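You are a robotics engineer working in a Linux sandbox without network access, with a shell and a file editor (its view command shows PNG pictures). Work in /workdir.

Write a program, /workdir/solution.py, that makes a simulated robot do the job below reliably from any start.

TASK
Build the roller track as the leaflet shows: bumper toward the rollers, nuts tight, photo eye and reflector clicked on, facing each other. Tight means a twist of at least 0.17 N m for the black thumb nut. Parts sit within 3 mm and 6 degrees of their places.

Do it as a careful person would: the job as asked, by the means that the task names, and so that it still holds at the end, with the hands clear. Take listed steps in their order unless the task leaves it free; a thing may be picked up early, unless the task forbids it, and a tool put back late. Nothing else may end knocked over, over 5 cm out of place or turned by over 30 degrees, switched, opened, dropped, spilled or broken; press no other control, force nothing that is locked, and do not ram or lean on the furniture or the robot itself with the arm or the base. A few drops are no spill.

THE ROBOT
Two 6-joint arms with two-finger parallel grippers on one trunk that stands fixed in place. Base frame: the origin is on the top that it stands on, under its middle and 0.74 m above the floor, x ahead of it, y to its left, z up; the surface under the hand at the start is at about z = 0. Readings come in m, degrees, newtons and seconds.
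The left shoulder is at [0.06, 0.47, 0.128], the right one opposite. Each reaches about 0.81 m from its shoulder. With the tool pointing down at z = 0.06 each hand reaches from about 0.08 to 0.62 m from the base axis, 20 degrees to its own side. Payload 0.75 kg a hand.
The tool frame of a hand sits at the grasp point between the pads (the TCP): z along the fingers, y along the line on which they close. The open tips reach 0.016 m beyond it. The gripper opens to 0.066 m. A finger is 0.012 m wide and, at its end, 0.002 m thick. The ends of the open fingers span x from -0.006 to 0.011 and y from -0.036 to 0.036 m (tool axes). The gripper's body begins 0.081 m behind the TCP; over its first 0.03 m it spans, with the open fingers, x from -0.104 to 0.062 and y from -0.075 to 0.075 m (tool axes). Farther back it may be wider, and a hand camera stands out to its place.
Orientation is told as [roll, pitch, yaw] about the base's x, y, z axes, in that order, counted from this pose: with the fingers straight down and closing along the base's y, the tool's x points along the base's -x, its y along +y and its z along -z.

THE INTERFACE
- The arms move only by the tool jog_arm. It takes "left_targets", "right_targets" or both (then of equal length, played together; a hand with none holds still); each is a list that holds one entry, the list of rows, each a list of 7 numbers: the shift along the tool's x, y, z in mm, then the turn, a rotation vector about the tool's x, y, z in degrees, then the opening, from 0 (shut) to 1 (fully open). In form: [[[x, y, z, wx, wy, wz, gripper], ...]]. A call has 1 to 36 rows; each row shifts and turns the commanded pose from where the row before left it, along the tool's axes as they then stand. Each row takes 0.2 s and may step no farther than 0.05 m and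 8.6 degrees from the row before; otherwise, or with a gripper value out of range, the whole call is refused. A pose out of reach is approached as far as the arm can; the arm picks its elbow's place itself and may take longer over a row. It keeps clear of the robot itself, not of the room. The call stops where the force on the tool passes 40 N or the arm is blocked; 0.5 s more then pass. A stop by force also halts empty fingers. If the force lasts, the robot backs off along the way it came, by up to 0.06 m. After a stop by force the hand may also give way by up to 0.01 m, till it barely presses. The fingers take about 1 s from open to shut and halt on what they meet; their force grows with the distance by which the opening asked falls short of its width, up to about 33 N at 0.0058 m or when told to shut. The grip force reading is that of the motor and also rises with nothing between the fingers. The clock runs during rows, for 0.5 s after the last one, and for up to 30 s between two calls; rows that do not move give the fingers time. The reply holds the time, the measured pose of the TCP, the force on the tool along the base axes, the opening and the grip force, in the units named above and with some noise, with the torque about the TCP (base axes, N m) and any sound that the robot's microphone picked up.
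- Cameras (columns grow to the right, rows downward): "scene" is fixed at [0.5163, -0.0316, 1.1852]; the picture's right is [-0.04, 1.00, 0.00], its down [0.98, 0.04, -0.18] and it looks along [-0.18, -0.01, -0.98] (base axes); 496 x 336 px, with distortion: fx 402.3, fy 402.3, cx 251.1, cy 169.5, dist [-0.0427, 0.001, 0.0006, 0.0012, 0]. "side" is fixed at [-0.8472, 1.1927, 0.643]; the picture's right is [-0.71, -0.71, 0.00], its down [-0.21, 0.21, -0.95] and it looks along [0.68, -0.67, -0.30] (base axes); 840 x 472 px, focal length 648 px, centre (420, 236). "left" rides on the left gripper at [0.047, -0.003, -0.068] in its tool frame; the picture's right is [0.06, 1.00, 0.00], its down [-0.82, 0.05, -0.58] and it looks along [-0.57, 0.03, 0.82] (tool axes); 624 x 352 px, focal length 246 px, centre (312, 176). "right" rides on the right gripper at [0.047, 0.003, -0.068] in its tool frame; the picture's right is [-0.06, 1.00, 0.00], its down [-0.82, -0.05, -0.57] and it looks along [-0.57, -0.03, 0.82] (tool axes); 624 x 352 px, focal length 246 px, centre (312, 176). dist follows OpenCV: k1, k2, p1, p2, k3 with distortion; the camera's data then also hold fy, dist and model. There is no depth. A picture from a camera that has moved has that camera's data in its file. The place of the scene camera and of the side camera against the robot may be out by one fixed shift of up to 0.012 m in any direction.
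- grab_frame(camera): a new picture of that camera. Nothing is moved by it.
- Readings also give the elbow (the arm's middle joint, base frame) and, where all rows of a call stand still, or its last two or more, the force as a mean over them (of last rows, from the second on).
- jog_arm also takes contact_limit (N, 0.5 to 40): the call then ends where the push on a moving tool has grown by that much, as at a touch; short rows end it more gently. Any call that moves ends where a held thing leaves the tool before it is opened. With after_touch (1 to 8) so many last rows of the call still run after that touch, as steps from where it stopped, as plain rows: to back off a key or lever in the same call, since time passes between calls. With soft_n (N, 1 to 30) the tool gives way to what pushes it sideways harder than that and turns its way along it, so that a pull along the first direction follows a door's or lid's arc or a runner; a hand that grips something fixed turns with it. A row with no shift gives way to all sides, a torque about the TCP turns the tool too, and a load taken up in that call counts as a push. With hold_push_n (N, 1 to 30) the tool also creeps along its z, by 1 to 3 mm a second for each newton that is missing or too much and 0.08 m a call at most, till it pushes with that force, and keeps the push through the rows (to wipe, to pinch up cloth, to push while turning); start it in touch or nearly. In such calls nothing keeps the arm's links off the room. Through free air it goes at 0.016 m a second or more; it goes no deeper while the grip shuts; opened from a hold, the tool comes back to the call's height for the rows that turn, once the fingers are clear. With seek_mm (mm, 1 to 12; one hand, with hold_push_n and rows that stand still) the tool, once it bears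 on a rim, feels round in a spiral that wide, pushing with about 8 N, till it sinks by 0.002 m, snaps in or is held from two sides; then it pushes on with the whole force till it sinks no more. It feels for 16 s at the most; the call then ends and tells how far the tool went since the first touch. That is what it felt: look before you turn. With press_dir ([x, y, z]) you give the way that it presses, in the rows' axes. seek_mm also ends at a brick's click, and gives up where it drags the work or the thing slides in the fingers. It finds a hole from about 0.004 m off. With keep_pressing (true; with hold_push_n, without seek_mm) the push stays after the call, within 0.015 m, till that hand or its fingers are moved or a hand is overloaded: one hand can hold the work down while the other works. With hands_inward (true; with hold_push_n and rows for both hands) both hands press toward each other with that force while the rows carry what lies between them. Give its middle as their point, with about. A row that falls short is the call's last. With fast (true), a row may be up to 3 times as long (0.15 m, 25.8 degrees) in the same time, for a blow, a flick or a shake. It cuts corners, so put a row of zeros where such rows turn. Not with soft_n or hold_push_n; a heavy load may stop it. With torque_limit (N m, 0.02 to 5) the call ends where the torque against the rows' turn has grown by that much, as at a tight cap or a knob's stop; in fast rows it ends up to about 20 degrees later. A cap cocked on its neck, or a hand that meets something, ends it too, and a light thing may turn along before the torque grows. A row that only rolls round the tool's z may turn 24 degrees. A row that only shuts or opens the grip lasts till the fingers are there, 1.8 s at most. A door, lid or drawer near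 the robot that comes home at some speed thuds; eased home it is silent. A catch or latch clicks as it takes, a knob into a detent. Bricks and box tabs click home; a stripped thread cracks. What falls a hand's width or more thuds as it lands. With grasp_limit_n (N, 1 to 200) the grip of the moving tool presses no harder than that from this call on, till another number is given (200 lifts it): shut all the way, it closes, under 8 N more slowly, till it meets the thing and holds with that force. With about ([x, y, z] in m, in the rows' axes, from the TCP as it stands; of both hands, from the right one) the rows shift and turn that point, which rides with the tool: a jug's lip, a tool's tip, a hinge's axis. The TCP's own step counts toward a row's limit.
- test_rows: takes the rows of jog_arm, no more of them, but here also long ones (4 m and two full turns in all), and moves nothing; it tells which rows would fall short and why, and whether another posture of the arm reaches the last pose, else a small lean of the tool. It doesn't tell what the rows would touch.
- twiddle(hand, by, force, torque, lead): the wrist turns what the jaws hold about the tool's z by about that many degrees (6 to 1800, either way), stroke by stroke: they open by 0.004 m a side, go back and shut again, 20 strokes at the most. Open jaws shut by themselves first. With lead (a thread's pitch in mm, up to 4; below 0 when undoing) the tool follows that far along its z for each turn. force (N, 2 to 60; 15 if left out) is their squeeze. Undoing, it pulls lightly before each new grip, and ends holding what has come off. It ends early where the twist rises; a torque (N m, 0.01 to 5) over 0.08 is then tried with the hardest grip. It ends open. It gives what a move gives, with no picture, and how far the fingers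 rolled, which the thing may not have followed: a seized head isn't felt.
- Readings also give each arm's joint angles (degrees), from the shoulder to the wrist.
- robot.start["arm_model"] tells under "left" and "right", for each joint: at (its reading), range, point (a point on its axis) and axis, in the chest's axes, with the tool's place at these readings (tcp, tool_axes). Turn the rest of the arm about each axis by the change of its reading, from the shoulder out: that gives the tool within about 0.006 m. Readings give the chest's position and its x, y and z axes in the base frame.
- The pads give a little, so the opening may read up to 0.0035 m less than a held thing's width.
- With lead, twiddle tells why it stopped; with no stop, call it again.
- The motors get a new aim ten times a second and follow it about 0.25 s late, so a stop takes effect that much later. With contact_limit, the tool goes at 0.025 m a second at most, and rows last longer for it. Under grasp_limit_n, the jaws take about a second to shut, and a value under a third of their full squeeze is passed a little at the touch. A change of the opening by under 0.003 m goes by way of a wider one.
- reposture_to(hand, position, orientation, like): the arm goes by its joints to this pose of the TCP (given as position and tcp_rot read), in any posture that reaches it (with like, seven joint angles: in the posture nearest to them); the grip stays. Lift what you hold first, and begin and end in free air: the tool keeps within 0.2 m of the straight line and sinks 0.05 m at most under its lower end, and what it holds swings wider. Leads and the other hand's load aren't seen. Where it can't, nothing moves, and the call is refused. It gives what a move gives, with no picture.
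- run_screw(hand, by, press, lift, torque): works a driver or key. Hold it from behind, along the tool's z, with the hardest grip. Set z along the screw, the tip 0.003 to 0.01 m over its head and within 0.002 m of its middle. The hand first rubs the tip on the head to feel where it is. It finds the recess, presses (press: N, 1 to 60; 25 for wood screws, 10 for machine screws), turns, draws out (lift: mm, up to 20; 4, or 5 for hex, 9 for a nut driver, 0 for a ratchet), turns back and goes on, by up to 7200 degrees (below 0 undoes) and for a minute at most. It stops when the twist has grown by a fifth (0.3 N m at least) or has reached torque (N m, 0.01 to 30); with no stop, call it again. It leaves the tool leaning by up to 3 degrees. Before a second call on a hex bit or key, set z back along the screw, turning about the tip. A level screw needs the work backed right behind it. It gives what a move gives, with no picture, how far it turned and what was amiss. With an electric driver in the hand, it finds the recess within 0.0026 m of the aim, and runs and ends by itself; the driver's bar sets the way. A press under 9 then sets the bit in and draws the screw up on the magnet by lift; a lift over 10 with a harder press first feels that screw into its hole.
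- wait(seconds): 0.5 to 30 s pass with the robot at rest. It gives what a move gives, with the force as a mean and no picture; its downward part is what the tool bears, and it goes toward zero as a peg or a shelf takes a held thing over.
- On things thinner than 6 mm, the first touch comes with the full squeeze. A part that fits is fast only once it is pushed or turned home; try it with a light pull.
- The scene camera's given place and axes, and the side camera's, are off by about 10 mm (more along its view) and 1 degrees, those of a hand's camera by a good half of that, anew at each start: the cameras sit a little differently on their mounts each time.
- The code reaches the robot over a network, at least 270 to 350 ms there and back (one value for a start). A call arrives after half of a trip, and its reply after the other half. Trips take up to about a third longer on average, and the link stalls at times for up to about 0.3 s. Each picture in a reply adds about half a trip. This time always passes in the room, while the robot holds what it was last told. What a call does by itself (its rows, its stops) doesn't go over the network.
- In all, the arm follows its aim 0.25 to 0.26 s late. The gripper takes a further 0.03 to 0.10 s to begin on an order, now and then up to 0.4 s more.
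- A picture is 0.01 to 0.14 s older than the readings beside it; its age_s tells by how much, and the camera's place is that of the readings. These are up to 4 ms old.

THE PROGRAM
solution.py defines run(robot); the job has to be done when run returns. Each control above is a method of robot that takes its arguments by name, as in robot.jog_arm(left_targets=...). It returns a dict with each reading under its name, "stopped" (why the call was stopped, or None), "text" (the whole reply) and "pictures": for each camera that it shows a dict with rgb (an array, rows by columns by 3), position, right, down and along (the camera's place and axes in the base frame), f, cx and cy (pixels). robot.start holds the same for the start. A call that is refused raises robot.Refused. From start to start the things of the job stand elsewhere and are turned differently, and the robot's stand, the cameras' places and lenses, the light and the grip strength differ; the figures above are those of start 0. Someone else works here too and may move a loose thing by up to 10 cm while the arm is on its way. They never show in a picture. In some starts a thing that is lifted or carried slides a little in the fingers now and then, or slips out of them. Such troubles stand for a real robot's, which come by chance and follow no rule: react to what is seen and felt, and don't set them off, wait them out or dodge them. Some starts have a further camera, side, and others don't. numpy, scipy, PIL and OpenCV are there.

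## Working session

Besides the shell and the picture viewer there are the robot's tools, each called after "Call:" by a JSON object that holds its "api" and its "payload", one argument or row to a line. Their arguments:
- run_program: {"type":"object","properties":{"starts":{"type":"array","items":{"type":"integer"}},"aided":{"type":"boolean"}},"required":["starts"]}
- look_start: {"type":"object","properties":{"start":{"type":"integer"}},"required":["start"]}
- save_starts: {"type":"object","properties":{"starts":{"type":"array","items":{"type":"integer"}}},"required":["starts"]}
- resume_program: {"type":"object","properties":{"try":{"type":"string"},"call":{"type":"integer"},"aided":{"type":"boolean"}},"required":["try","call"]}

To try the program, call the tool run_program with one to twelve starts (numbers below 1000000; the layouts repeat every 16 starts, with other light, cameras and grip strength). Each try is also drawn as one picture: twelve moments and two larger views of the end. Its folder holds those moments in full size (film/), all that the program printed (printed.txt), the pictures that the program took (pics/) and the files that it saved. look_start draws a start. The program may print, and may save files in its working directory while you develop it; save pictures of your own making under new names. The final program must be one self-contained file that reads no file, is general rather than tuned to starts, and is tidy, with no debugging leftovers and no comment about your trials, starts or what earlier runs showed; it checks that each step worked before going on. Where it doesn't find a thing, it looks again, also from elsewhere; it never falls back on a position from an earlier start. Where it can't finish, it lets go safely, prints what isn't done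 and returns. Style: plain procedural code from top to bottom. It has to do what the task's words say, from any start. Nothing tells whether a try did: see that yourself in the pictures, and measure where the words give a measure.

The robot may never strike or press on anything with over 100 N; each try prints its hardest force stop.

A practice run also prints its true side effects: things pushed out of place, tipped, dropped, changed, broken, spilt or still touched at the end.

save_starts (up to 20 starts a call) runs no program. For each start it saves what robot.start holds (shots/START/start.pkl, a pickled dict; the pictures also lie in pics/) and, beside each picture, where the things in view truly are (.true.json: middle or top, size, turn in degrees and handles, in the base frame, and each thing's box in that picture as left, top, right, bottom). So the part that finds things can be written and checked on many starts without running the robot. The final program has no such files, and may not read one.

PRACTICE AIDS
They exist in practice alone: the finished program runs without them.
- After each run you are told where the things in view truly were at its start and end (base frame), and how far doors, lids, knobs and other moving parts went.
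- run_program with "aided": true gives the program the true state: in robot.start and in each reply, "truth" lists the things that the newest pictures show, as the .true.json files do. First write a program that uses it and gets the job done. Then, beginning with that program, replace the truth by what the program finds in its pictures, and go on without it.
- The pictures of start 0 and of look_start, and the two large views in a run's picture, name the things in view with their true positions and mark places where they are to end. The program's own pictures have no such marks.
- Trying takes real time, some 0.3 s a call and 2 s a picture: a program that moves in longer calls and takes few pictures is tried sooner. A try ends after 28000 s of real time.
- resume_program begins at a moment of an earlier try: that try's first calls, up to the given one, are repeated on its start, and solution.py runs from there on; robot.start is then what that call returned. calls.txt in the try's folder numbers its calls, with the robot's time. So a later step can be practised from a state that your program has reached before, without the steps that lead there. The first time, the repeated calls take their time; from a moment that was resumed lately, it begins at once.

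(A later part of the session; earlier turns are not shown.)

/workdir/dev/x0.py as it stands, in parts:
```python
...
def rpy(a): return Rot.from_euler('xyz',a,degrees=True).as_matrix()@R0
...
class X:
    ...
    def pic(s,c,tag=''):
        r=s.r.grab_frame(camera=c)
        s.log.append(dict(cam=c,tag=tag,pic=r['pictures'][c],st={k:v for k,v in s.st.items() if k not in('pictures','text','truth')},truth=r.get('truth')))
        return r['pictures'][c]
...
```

View /workdir/v/a.png

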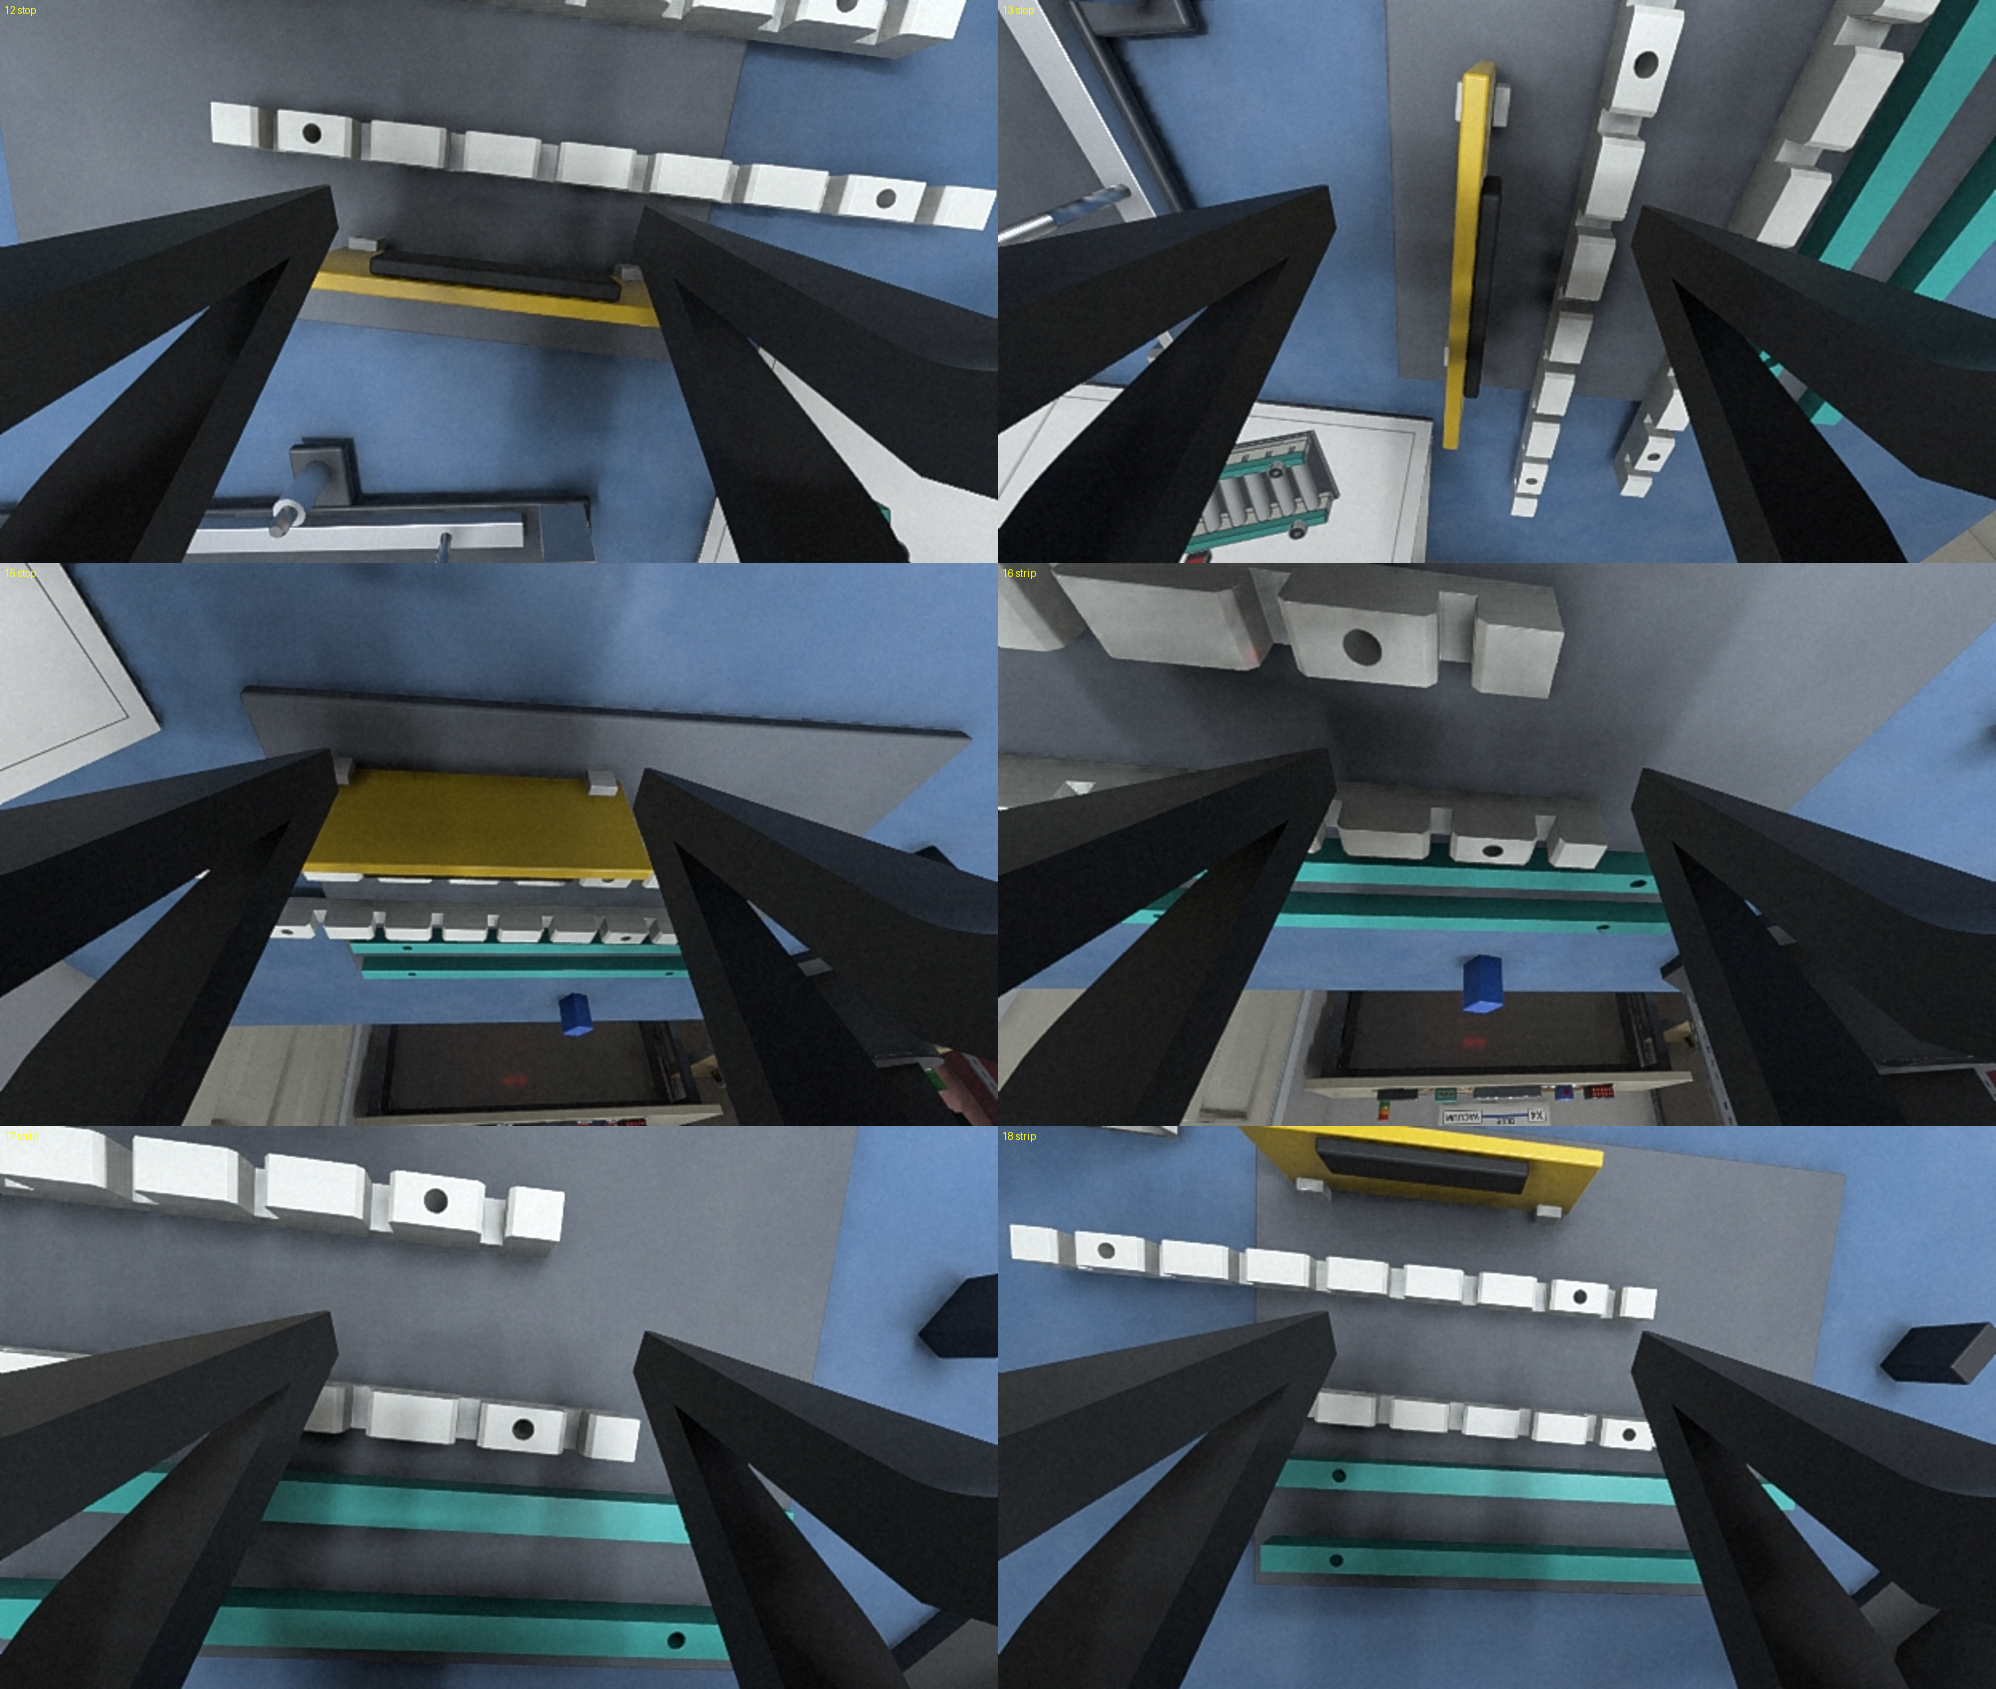

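View /workdir/v/b.png

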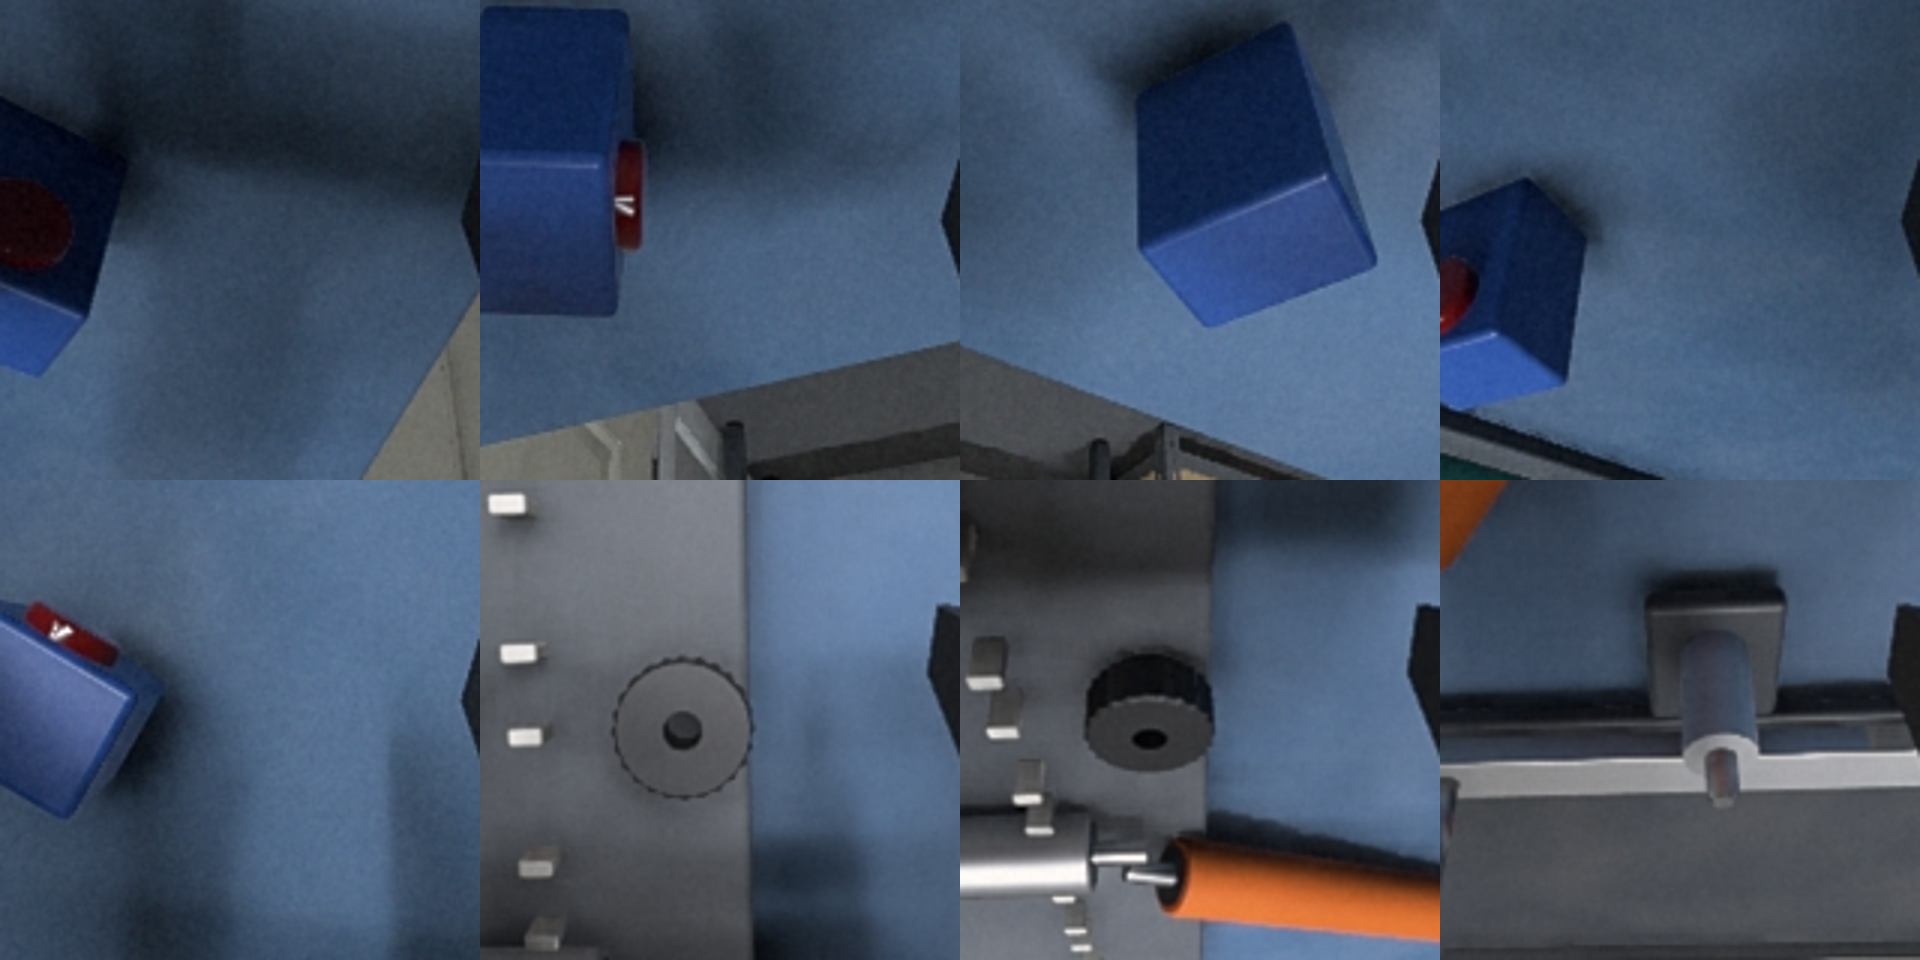

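View /workdir/v/c.png

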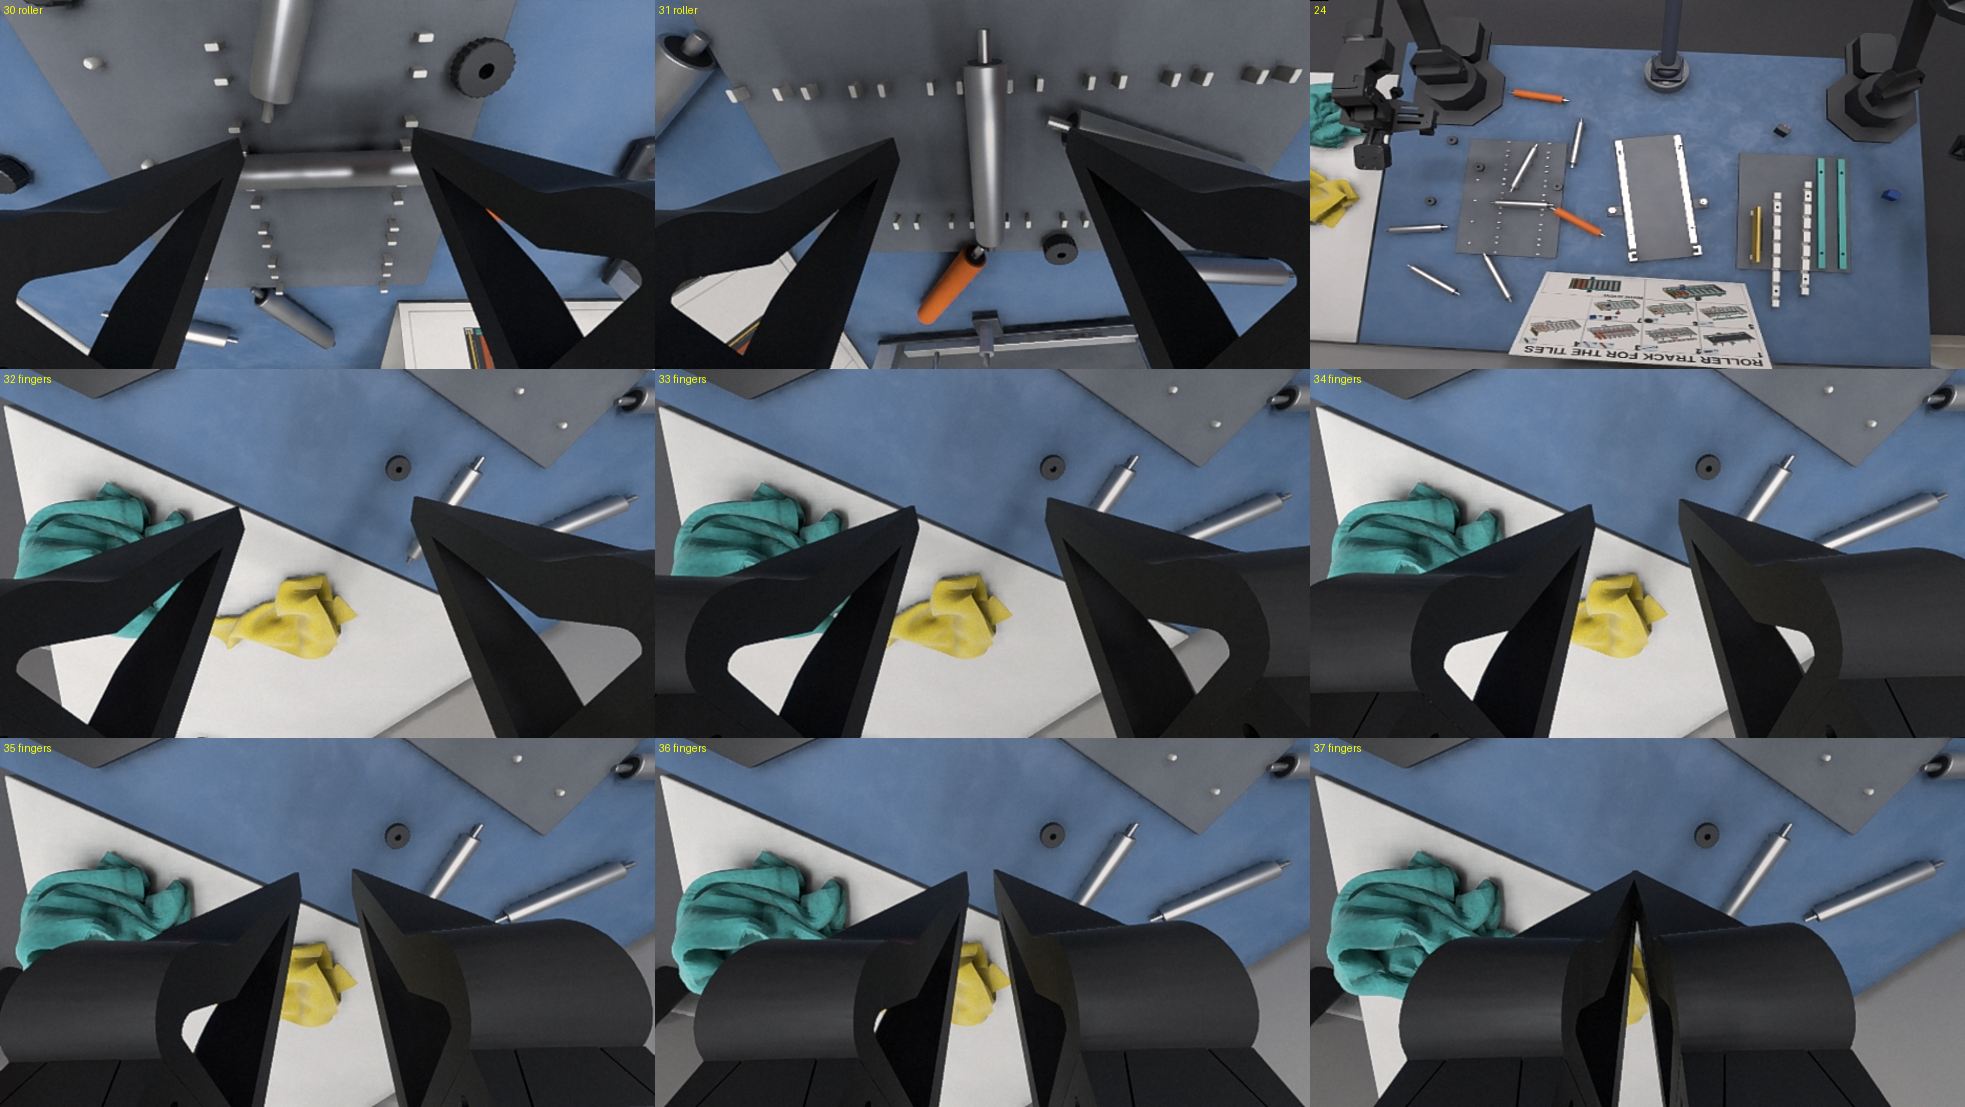

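```bash
cd /workdir; cat > tools/grid.py <<'E'
import numpy as np, cv2
def grid(rgb,box,s,gamma=0.6,step=10):
    l,t,r,b=box
    im=(255*(rgb[t:b,l:r]/255.)**gamma).astype(np.uint8)
    im=cv2.resize(im,None,fx=s,fy=s,interpolation=cv2.INTER_CUBIC)
    for u in range((l+step-1)//step*step,r,step):
        x=int((u-l+0.5)*s); cv2.line(im,(x,0),(x,8),(255,255,0),1); cv2.putText(im,str(u),(x-10,20),0,0.35,(255,255,0))
        for v in range((t+step-1)//step*step,b,step): cv2.circle(im,(x,int((v-t+.5)*s)),1,(255,0,0),-1)
    for v in range((t+step-1)//step*step,b,step):
        y=int((v-t+0.5)*s); cv2.putText(im,str(v),(2,y+4),0,0.35,(255,255,0))
    return im
def save(f,im): cv2.imwrite(f,im[:,:,::-1])
E
python3 - <<'E'
import sys; sys.path.insert(0,'tools')
from grid import *
import pickle
L=pickle.load(open('runs/003_start0/log.pkl','rb'))
save('v/a.png',np.vstack([grid(L[i]['pic']['rgb'],(0,110,624,352),3,0.5,20) for i in (32,35)]))
save('v/b.png',np.vstack([grid(L[i]['pic']['rgb'],(190,110,430,190),8,0.45,10) for i in (32,35)]))
E
```

```text
(no output)
```

View /workdir/v/a.png

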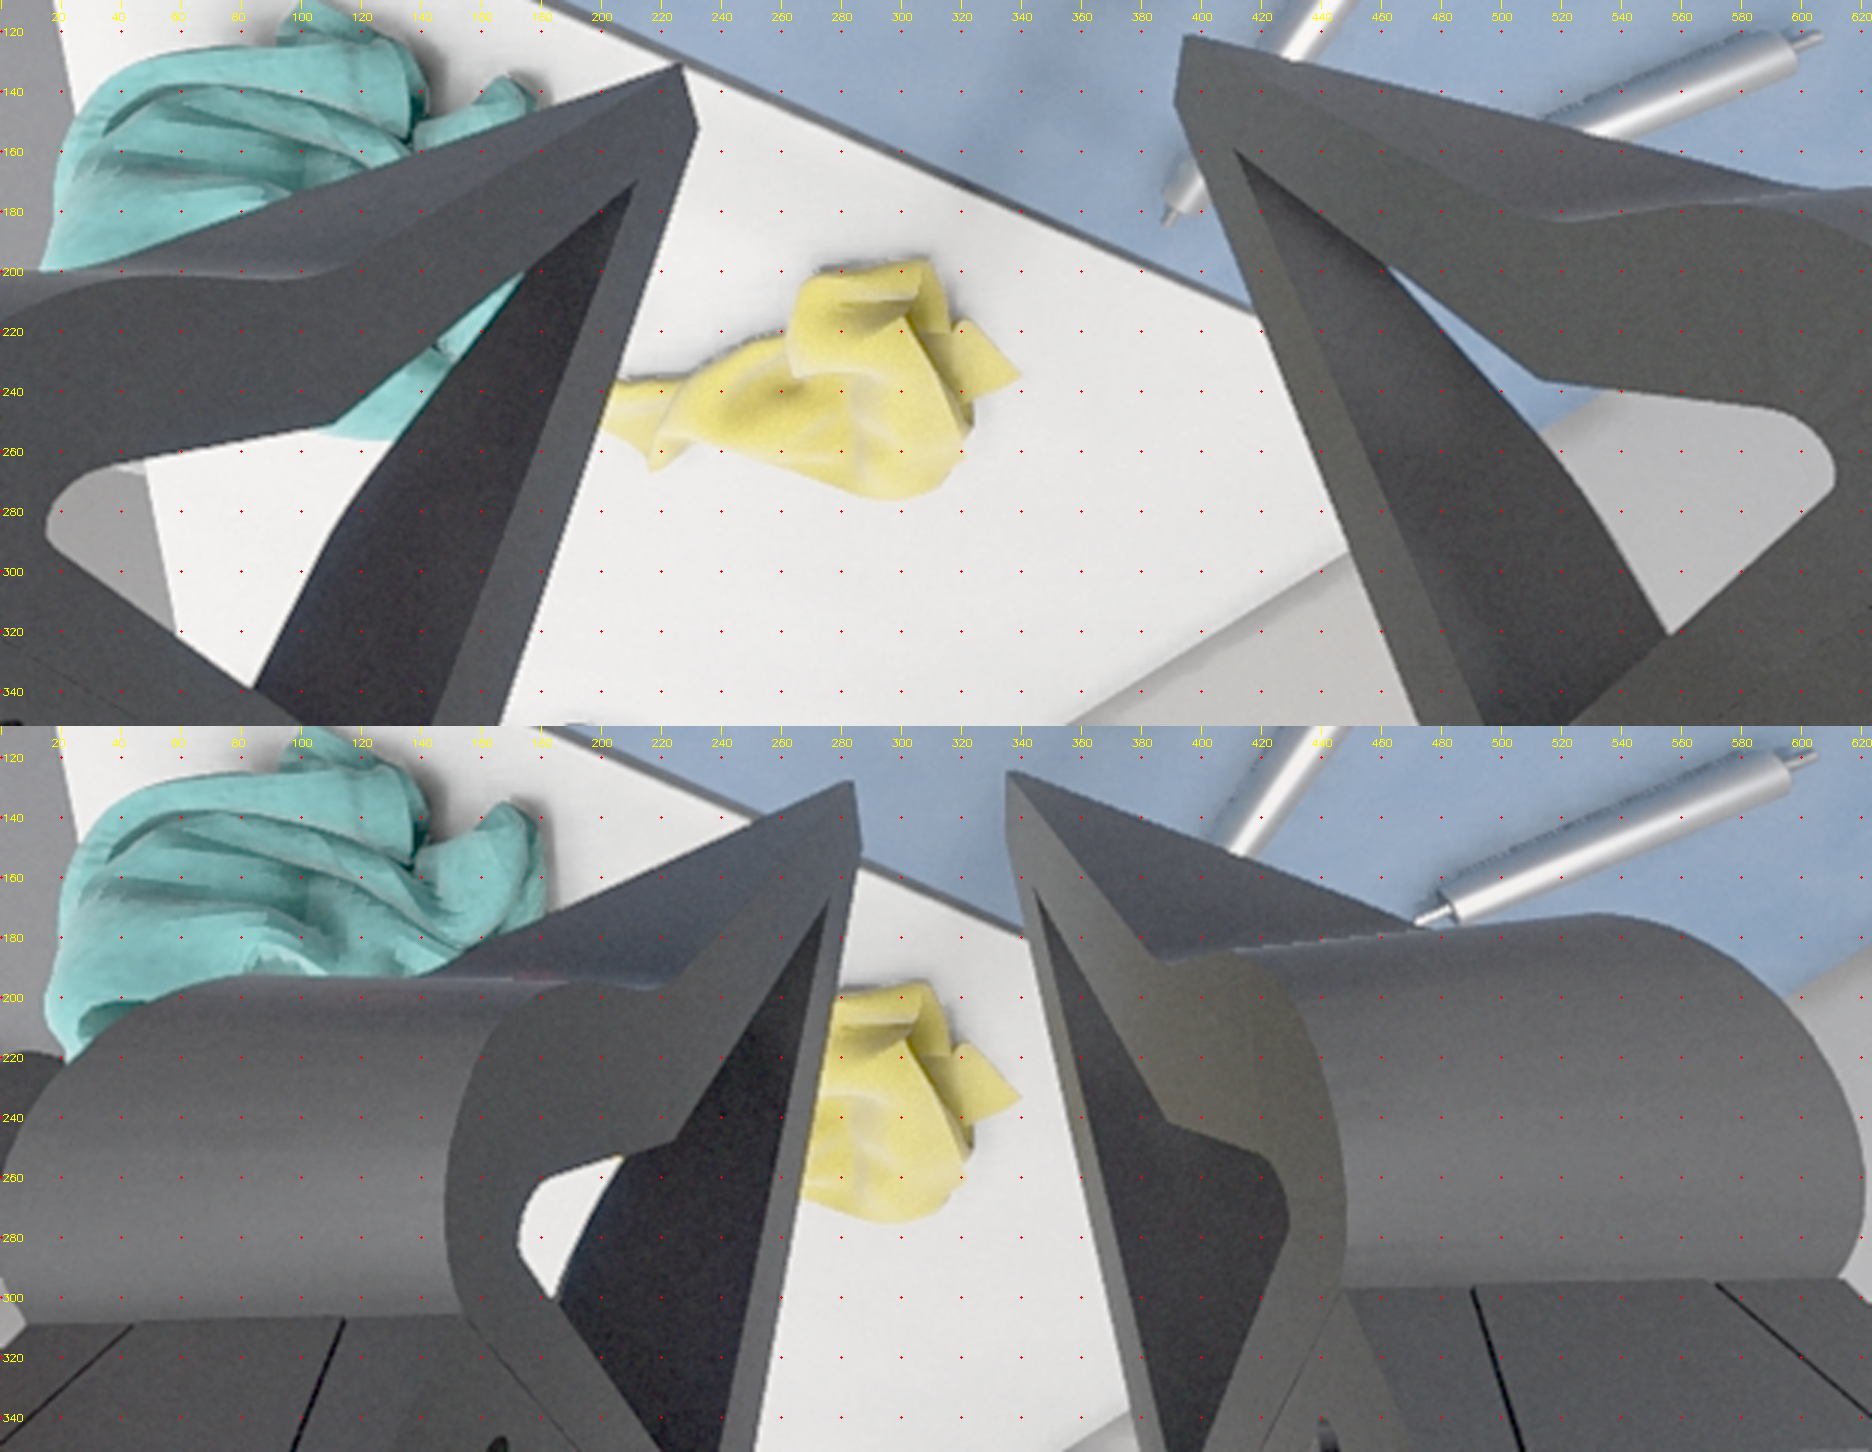

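View /workdir/v/b.png

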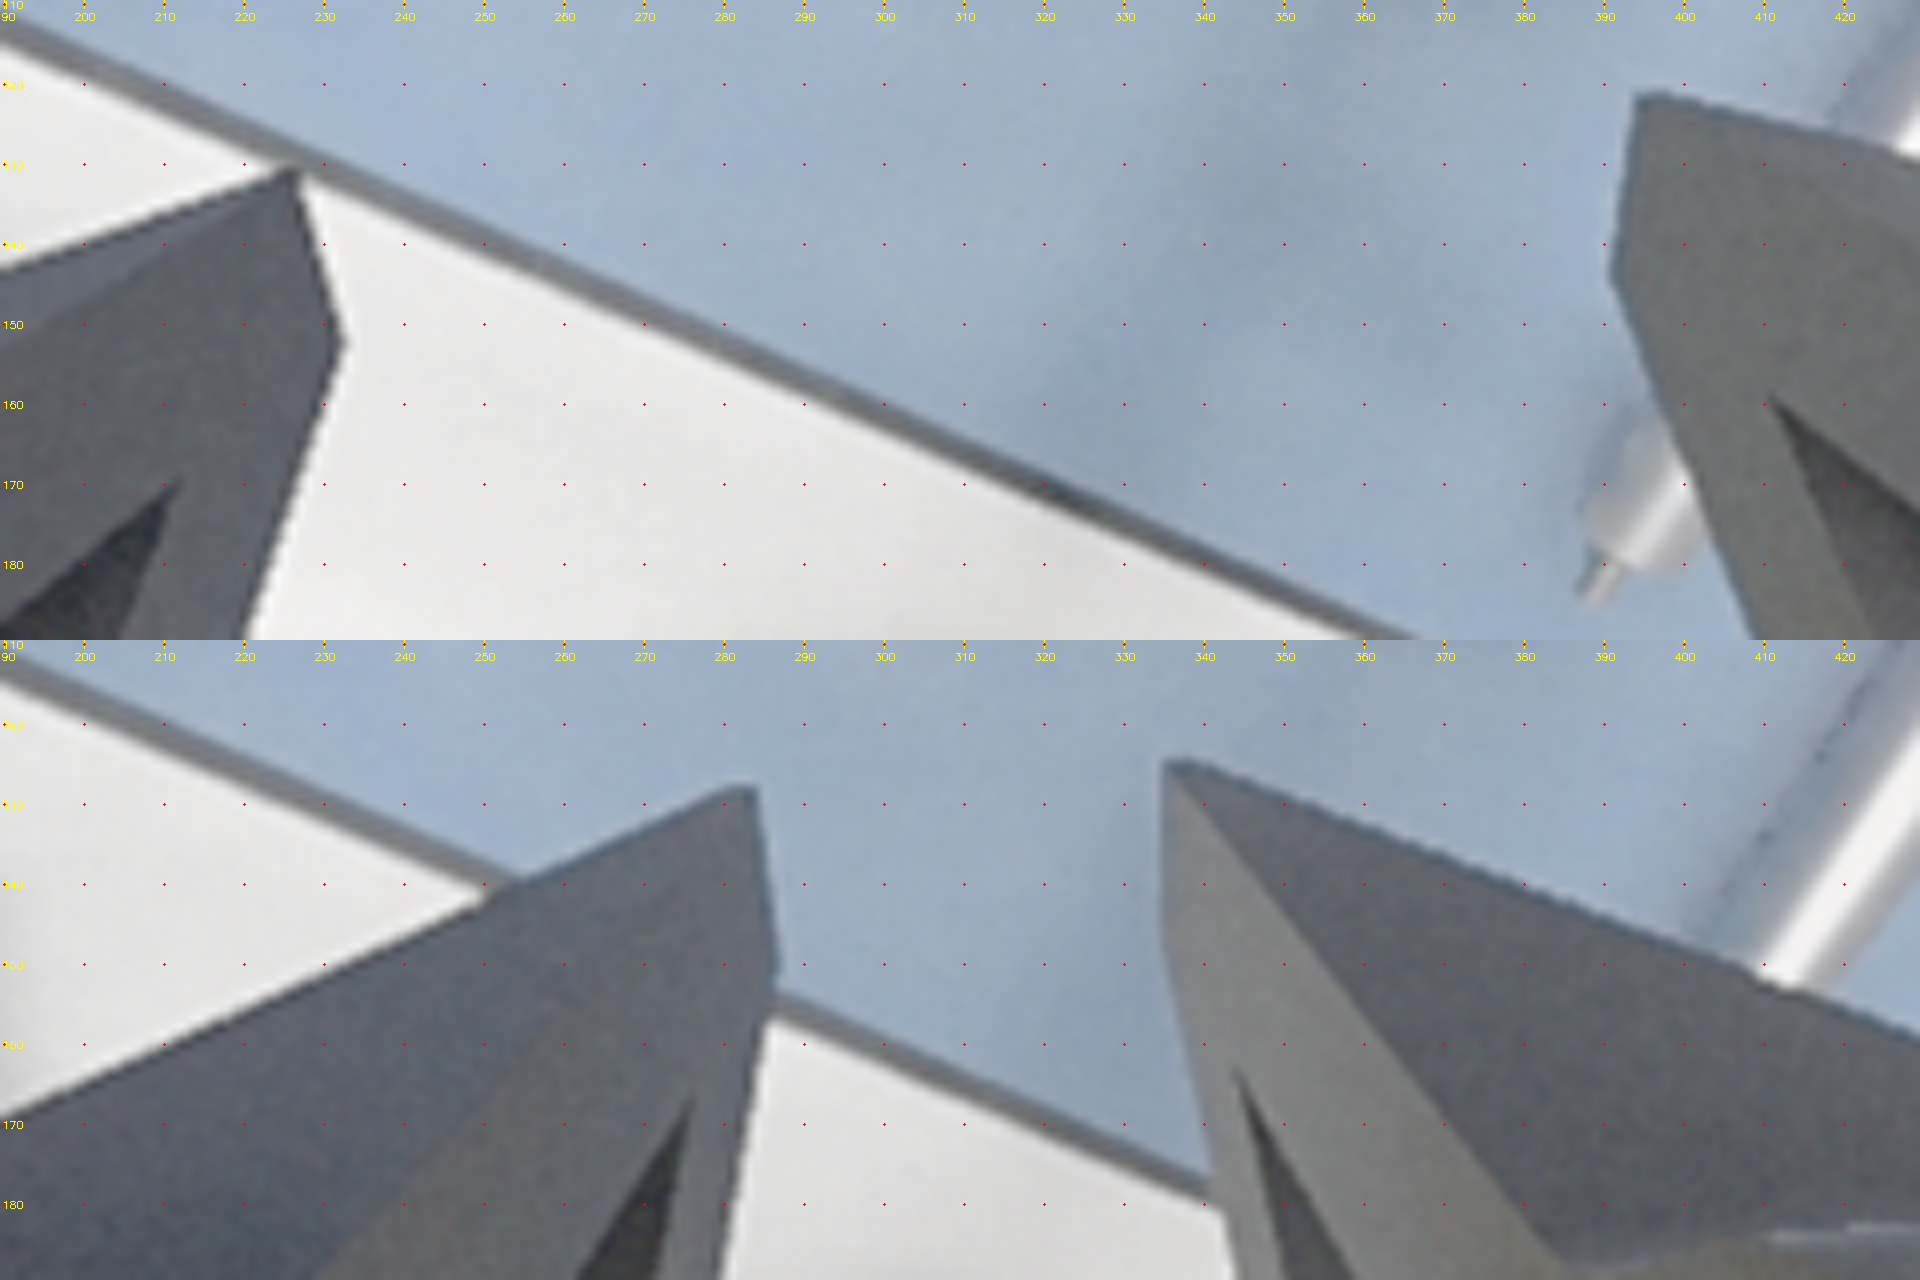

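```bash
cd /workdir; python3 - <<'E'
import pickle,numpy as np,sys
sys.path.insert(0,'dev')
from x0 import *
from scipy.optimize import least_squares
np.set_printoptions(precision=4,suppress=True)
L=pickle.load(open('runs/003_start0/log.pkl','rb'))
M={}
for h in ('left','right'):
    out=[]
    for l in L:
        if l['cam']!=h: continue
        p=l['pic']; R=rpy(l['st'][h+'_tcp_rot']); t=np.array(l['st'][h+'_position'])
        C=np.c_[p['right'],p['down'],p['along']]
        out.append(np.r_[R.T@(p['position']-t)*1000,(R.T@C).T.ravel()])
    out=np.array(out); print(h,np.median(out,0),out.std(0)); M[h]=np.median(out,0)
c=M['right'][:3]; C=M['right'][3:].reshape(3,3).T
def pr(P):
    q=C.T@(P-c); return np.array([311.5+246.2*q[0]/q[2],175.5+246.2*q[1]/q[2]])
D={'A':[(227,130.5),(393.7,121),(284,127.7),(334.8,124.5)],'B':[(232.7,152),(390.7,143.5),(287,149.5),(334.7,147)],'C':[(212,169),(410.5,158.5),(276.5,166),(344,162.5)],'D':[(110,251),(513,236),(224.5,247.5),(389,242)]}
for k,v in D.items():
    def f(x): return np.concatenate([pr(np.array([x[0],x[3]+s*(o/2+x[1]),x[2]]))-np.array(u) for (s,o),u in zip([(-1,65.9),(1,65.9),(-1,19.9),(1,19.9)],v)])
    r=least_squares(f,[0,0,0,0]); print(k,r.x,r.fun)
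E
```

```text
left [ 47.1002  -2.9903 -69.2078   0.0603   0.9982   0.0003  -0.8168   0.0496
  -0.575   -0.5739   0.0345   0.8182] [0.4065 0.2894 0.1901 0.0005 0.0001 0.0008 0.0006 0.0005 0.0008 0.0008
 0.0008 0.0005]
right [ 46.8225   2.705  -67.9504  -0.0594   0.9982   0.0005  -0.8165  -0.0483
  -0.5753  -0.5742  -0.0346   0.8179] [0.3789 0.1743 0.1534 0.0005 0.0001 0.0009 0.0005 0.0004 0.0008 0.0007
 0.0009 0.0006]
A [ 6.8896  0.1374 23.1226 -0.5687] [-0.0397  0.0148 -0.0229  0.2837  0.0208 -0.3446  0.0416  0.0415]
B [-2.6768 -0.0032 22.463  -0.5741] [-0.0329  0.1066 -0.0185  0.3502  0.0256 -0.2336  0.0255 -0.226 ]
C [ 0.5785  1.9043  4.9486 -0.6139] [ 0.1018 -0.0696  0.1248  0.5039 -0.1176 -0.2837 -0.1094 -0.1593]
D [  8.8413   5.9276 -36.7808  -0.67  ] [ 0.0178  0.8425 -0.0041  0.2363  0.0108 -0.0915 -0.0235 -0.9608]
```

```bash
cd /workdir; python3 - <<'E'
import pickle,numpy as np,sys
sys.path.insert(0,'dev')
from x0 import *
from scipy.optimize import least_squares
np.set_printoptions(precision=2,suppress=True)
L=pickle.load(open('runs/003_start0/log.pkl','rb'))
P=dict(x0=-158,x1=169,w=73,t=4,ry=62,rz=14,rx=142,tx=40,tw=12,py=98,pz=35,pinz=45,sx0=147,sx1=165,sy0=58,sy1=72,sz=45)
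obs={0:[('x0,w,t',217,137),('rx,ry+7,rz',752,188),('rx,ry-7,rz',749,214),('-rx,ry+7,rz',220,145),('-105,ry,rz',288,164),('-105,ry,66',225,172),('105,ry,rz',680,197),('105,ry,66',718,212),('-105,-ry,rz',310,368),('-105,-ry,66',267,416),('105,-ry,rz',631,400),('105,-ry,66',653,455),('tx-tw,110,t',541,95),('tx+tw,110,t',593,98),('tx,py,pz',571,119),('tx,-py,pinz',528,459),('sx0,sy1,sz',801,190),('sx1,sy1,sz',849,194),('sx1,sy0,sz',838,228),('sx0,sy0,sz',792,224),('x1,w,t',810,185)],
10:[('-105,-ry,66',247,60),('-105,-ry,rz',308,55),('-105,ry,66',656,91),('-105,ry,rz',616,80),('105,ry,rz',548,409),('105,ry,66',557,466),('105,-ry,rz',362,404),('105,-ry,66',345,463),('tx,py,pinz',622,372),('tx,py,pz',619,361),('tx-tw,110,t',630,313),('tx+tw,110,t',624,342),('sx1,sy1,sz',556,493),('sx1,sy0,sz',535,493),('sx1,-sy0,sz',374,489)],
4:[('x0,w,t',396,227),('-rx,ry+7,rz',405,240),('-rx,ry-7,rz',404,271),('-105,ry,66',486,298),('-105,ry,rz',493,263),('x0,-w,t',390,510),('-rx,-ry+7,rz',398,500),('-rx,-ry-7,rz',399,521),('-105,-ry,rz',472,518),('tx,py,pinz',958,227),('tx,py,pz',925,222),('tx-tw,110,t',820,184),('tx+tw,110,t',902,189)],
5:[('105,ry,rz',411,184),('105,ry,66',385,290),('rx,ry+7,rz',508,186),('rx,ry-7,rz',507,206),('x1,w,t',597,172),('sx0,sy1,sz',530,232),('sx1,sy1,sz',590,238),('sx1,sy0,sz',582,266),('sx0,sy0,sz',525,259),('tx,py,pinz',162,146),('tx,py,pz',173,126),('tx-tw,110,t',146,26),('tx+tw,110,t',247,36),('105,-ry,rz',432,314),('rx,-ry-7,rz',488,325)]}
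B=Rot.from_euler('z',9,degrees=True).as_matrix(); c=np.array([335-5,-7.8,0])
K=list(P)
def f(x):
    p=dict(zip(K,x)); out=[(p['x1']-p['x0']-327)*3]
    for j,(i,o) in enumerate(obs.items()):
        d=x[len(K)+6*j:][:6]; pic=L[i]['pic']; C=Rot.from_rotvec(np.radians(d[:3])).as_matrix()@np.c_[pic['right'],pic['down'],pic['along']]
        for e,u,v in o:
            q=C.T@(B@np.array(eval(e,{},p))+c-pic['position']*1000-d[3:]); out+=[311.5+246.2*q[0]/q[2]-(u/1.6-.3),175.5+246.2*q[1]/q[2]-(v/1.6-.3)]
    return np.array(out)
r=least_squares(f,list(P.values())+[0]*24,loss='soft_l1'); print({k:round(float(v),1) for k,v in zip(K,r.x)}); print(r.x[len(K):].reshape(-1,6)); print(np.std(r.fun),abs(r.fun).max())
E
```

```text
{'x0': -150.0, 'x1': 177.0, 'w': 75.5, 't': 8.4, 'ry': 65.3, 'rz': 18.8, 'rx': 142.7, 'tx': 42.0, 'tw': 14.8, 'py': 98.0, 'pz': 36.9, 'pinz': 45.6, 'sx0': 151.9, 'sx1': 173.4, 'sy0': 59.3, 'sy1': 75.5, 'sz': 42.0}
[[-0.65  4.32  0.59 18.8   8.85 -5.35]
 [ 0.72  3.77  0.81 19.45 14.19 -1.33]
 [ 0.66  4.29  1.76 17.8   8.53 -2.42]
 [-1.57  4.11  1.58 16.96 -1.05  0.27]]
1.0878082458479927 5.347428523285089
```

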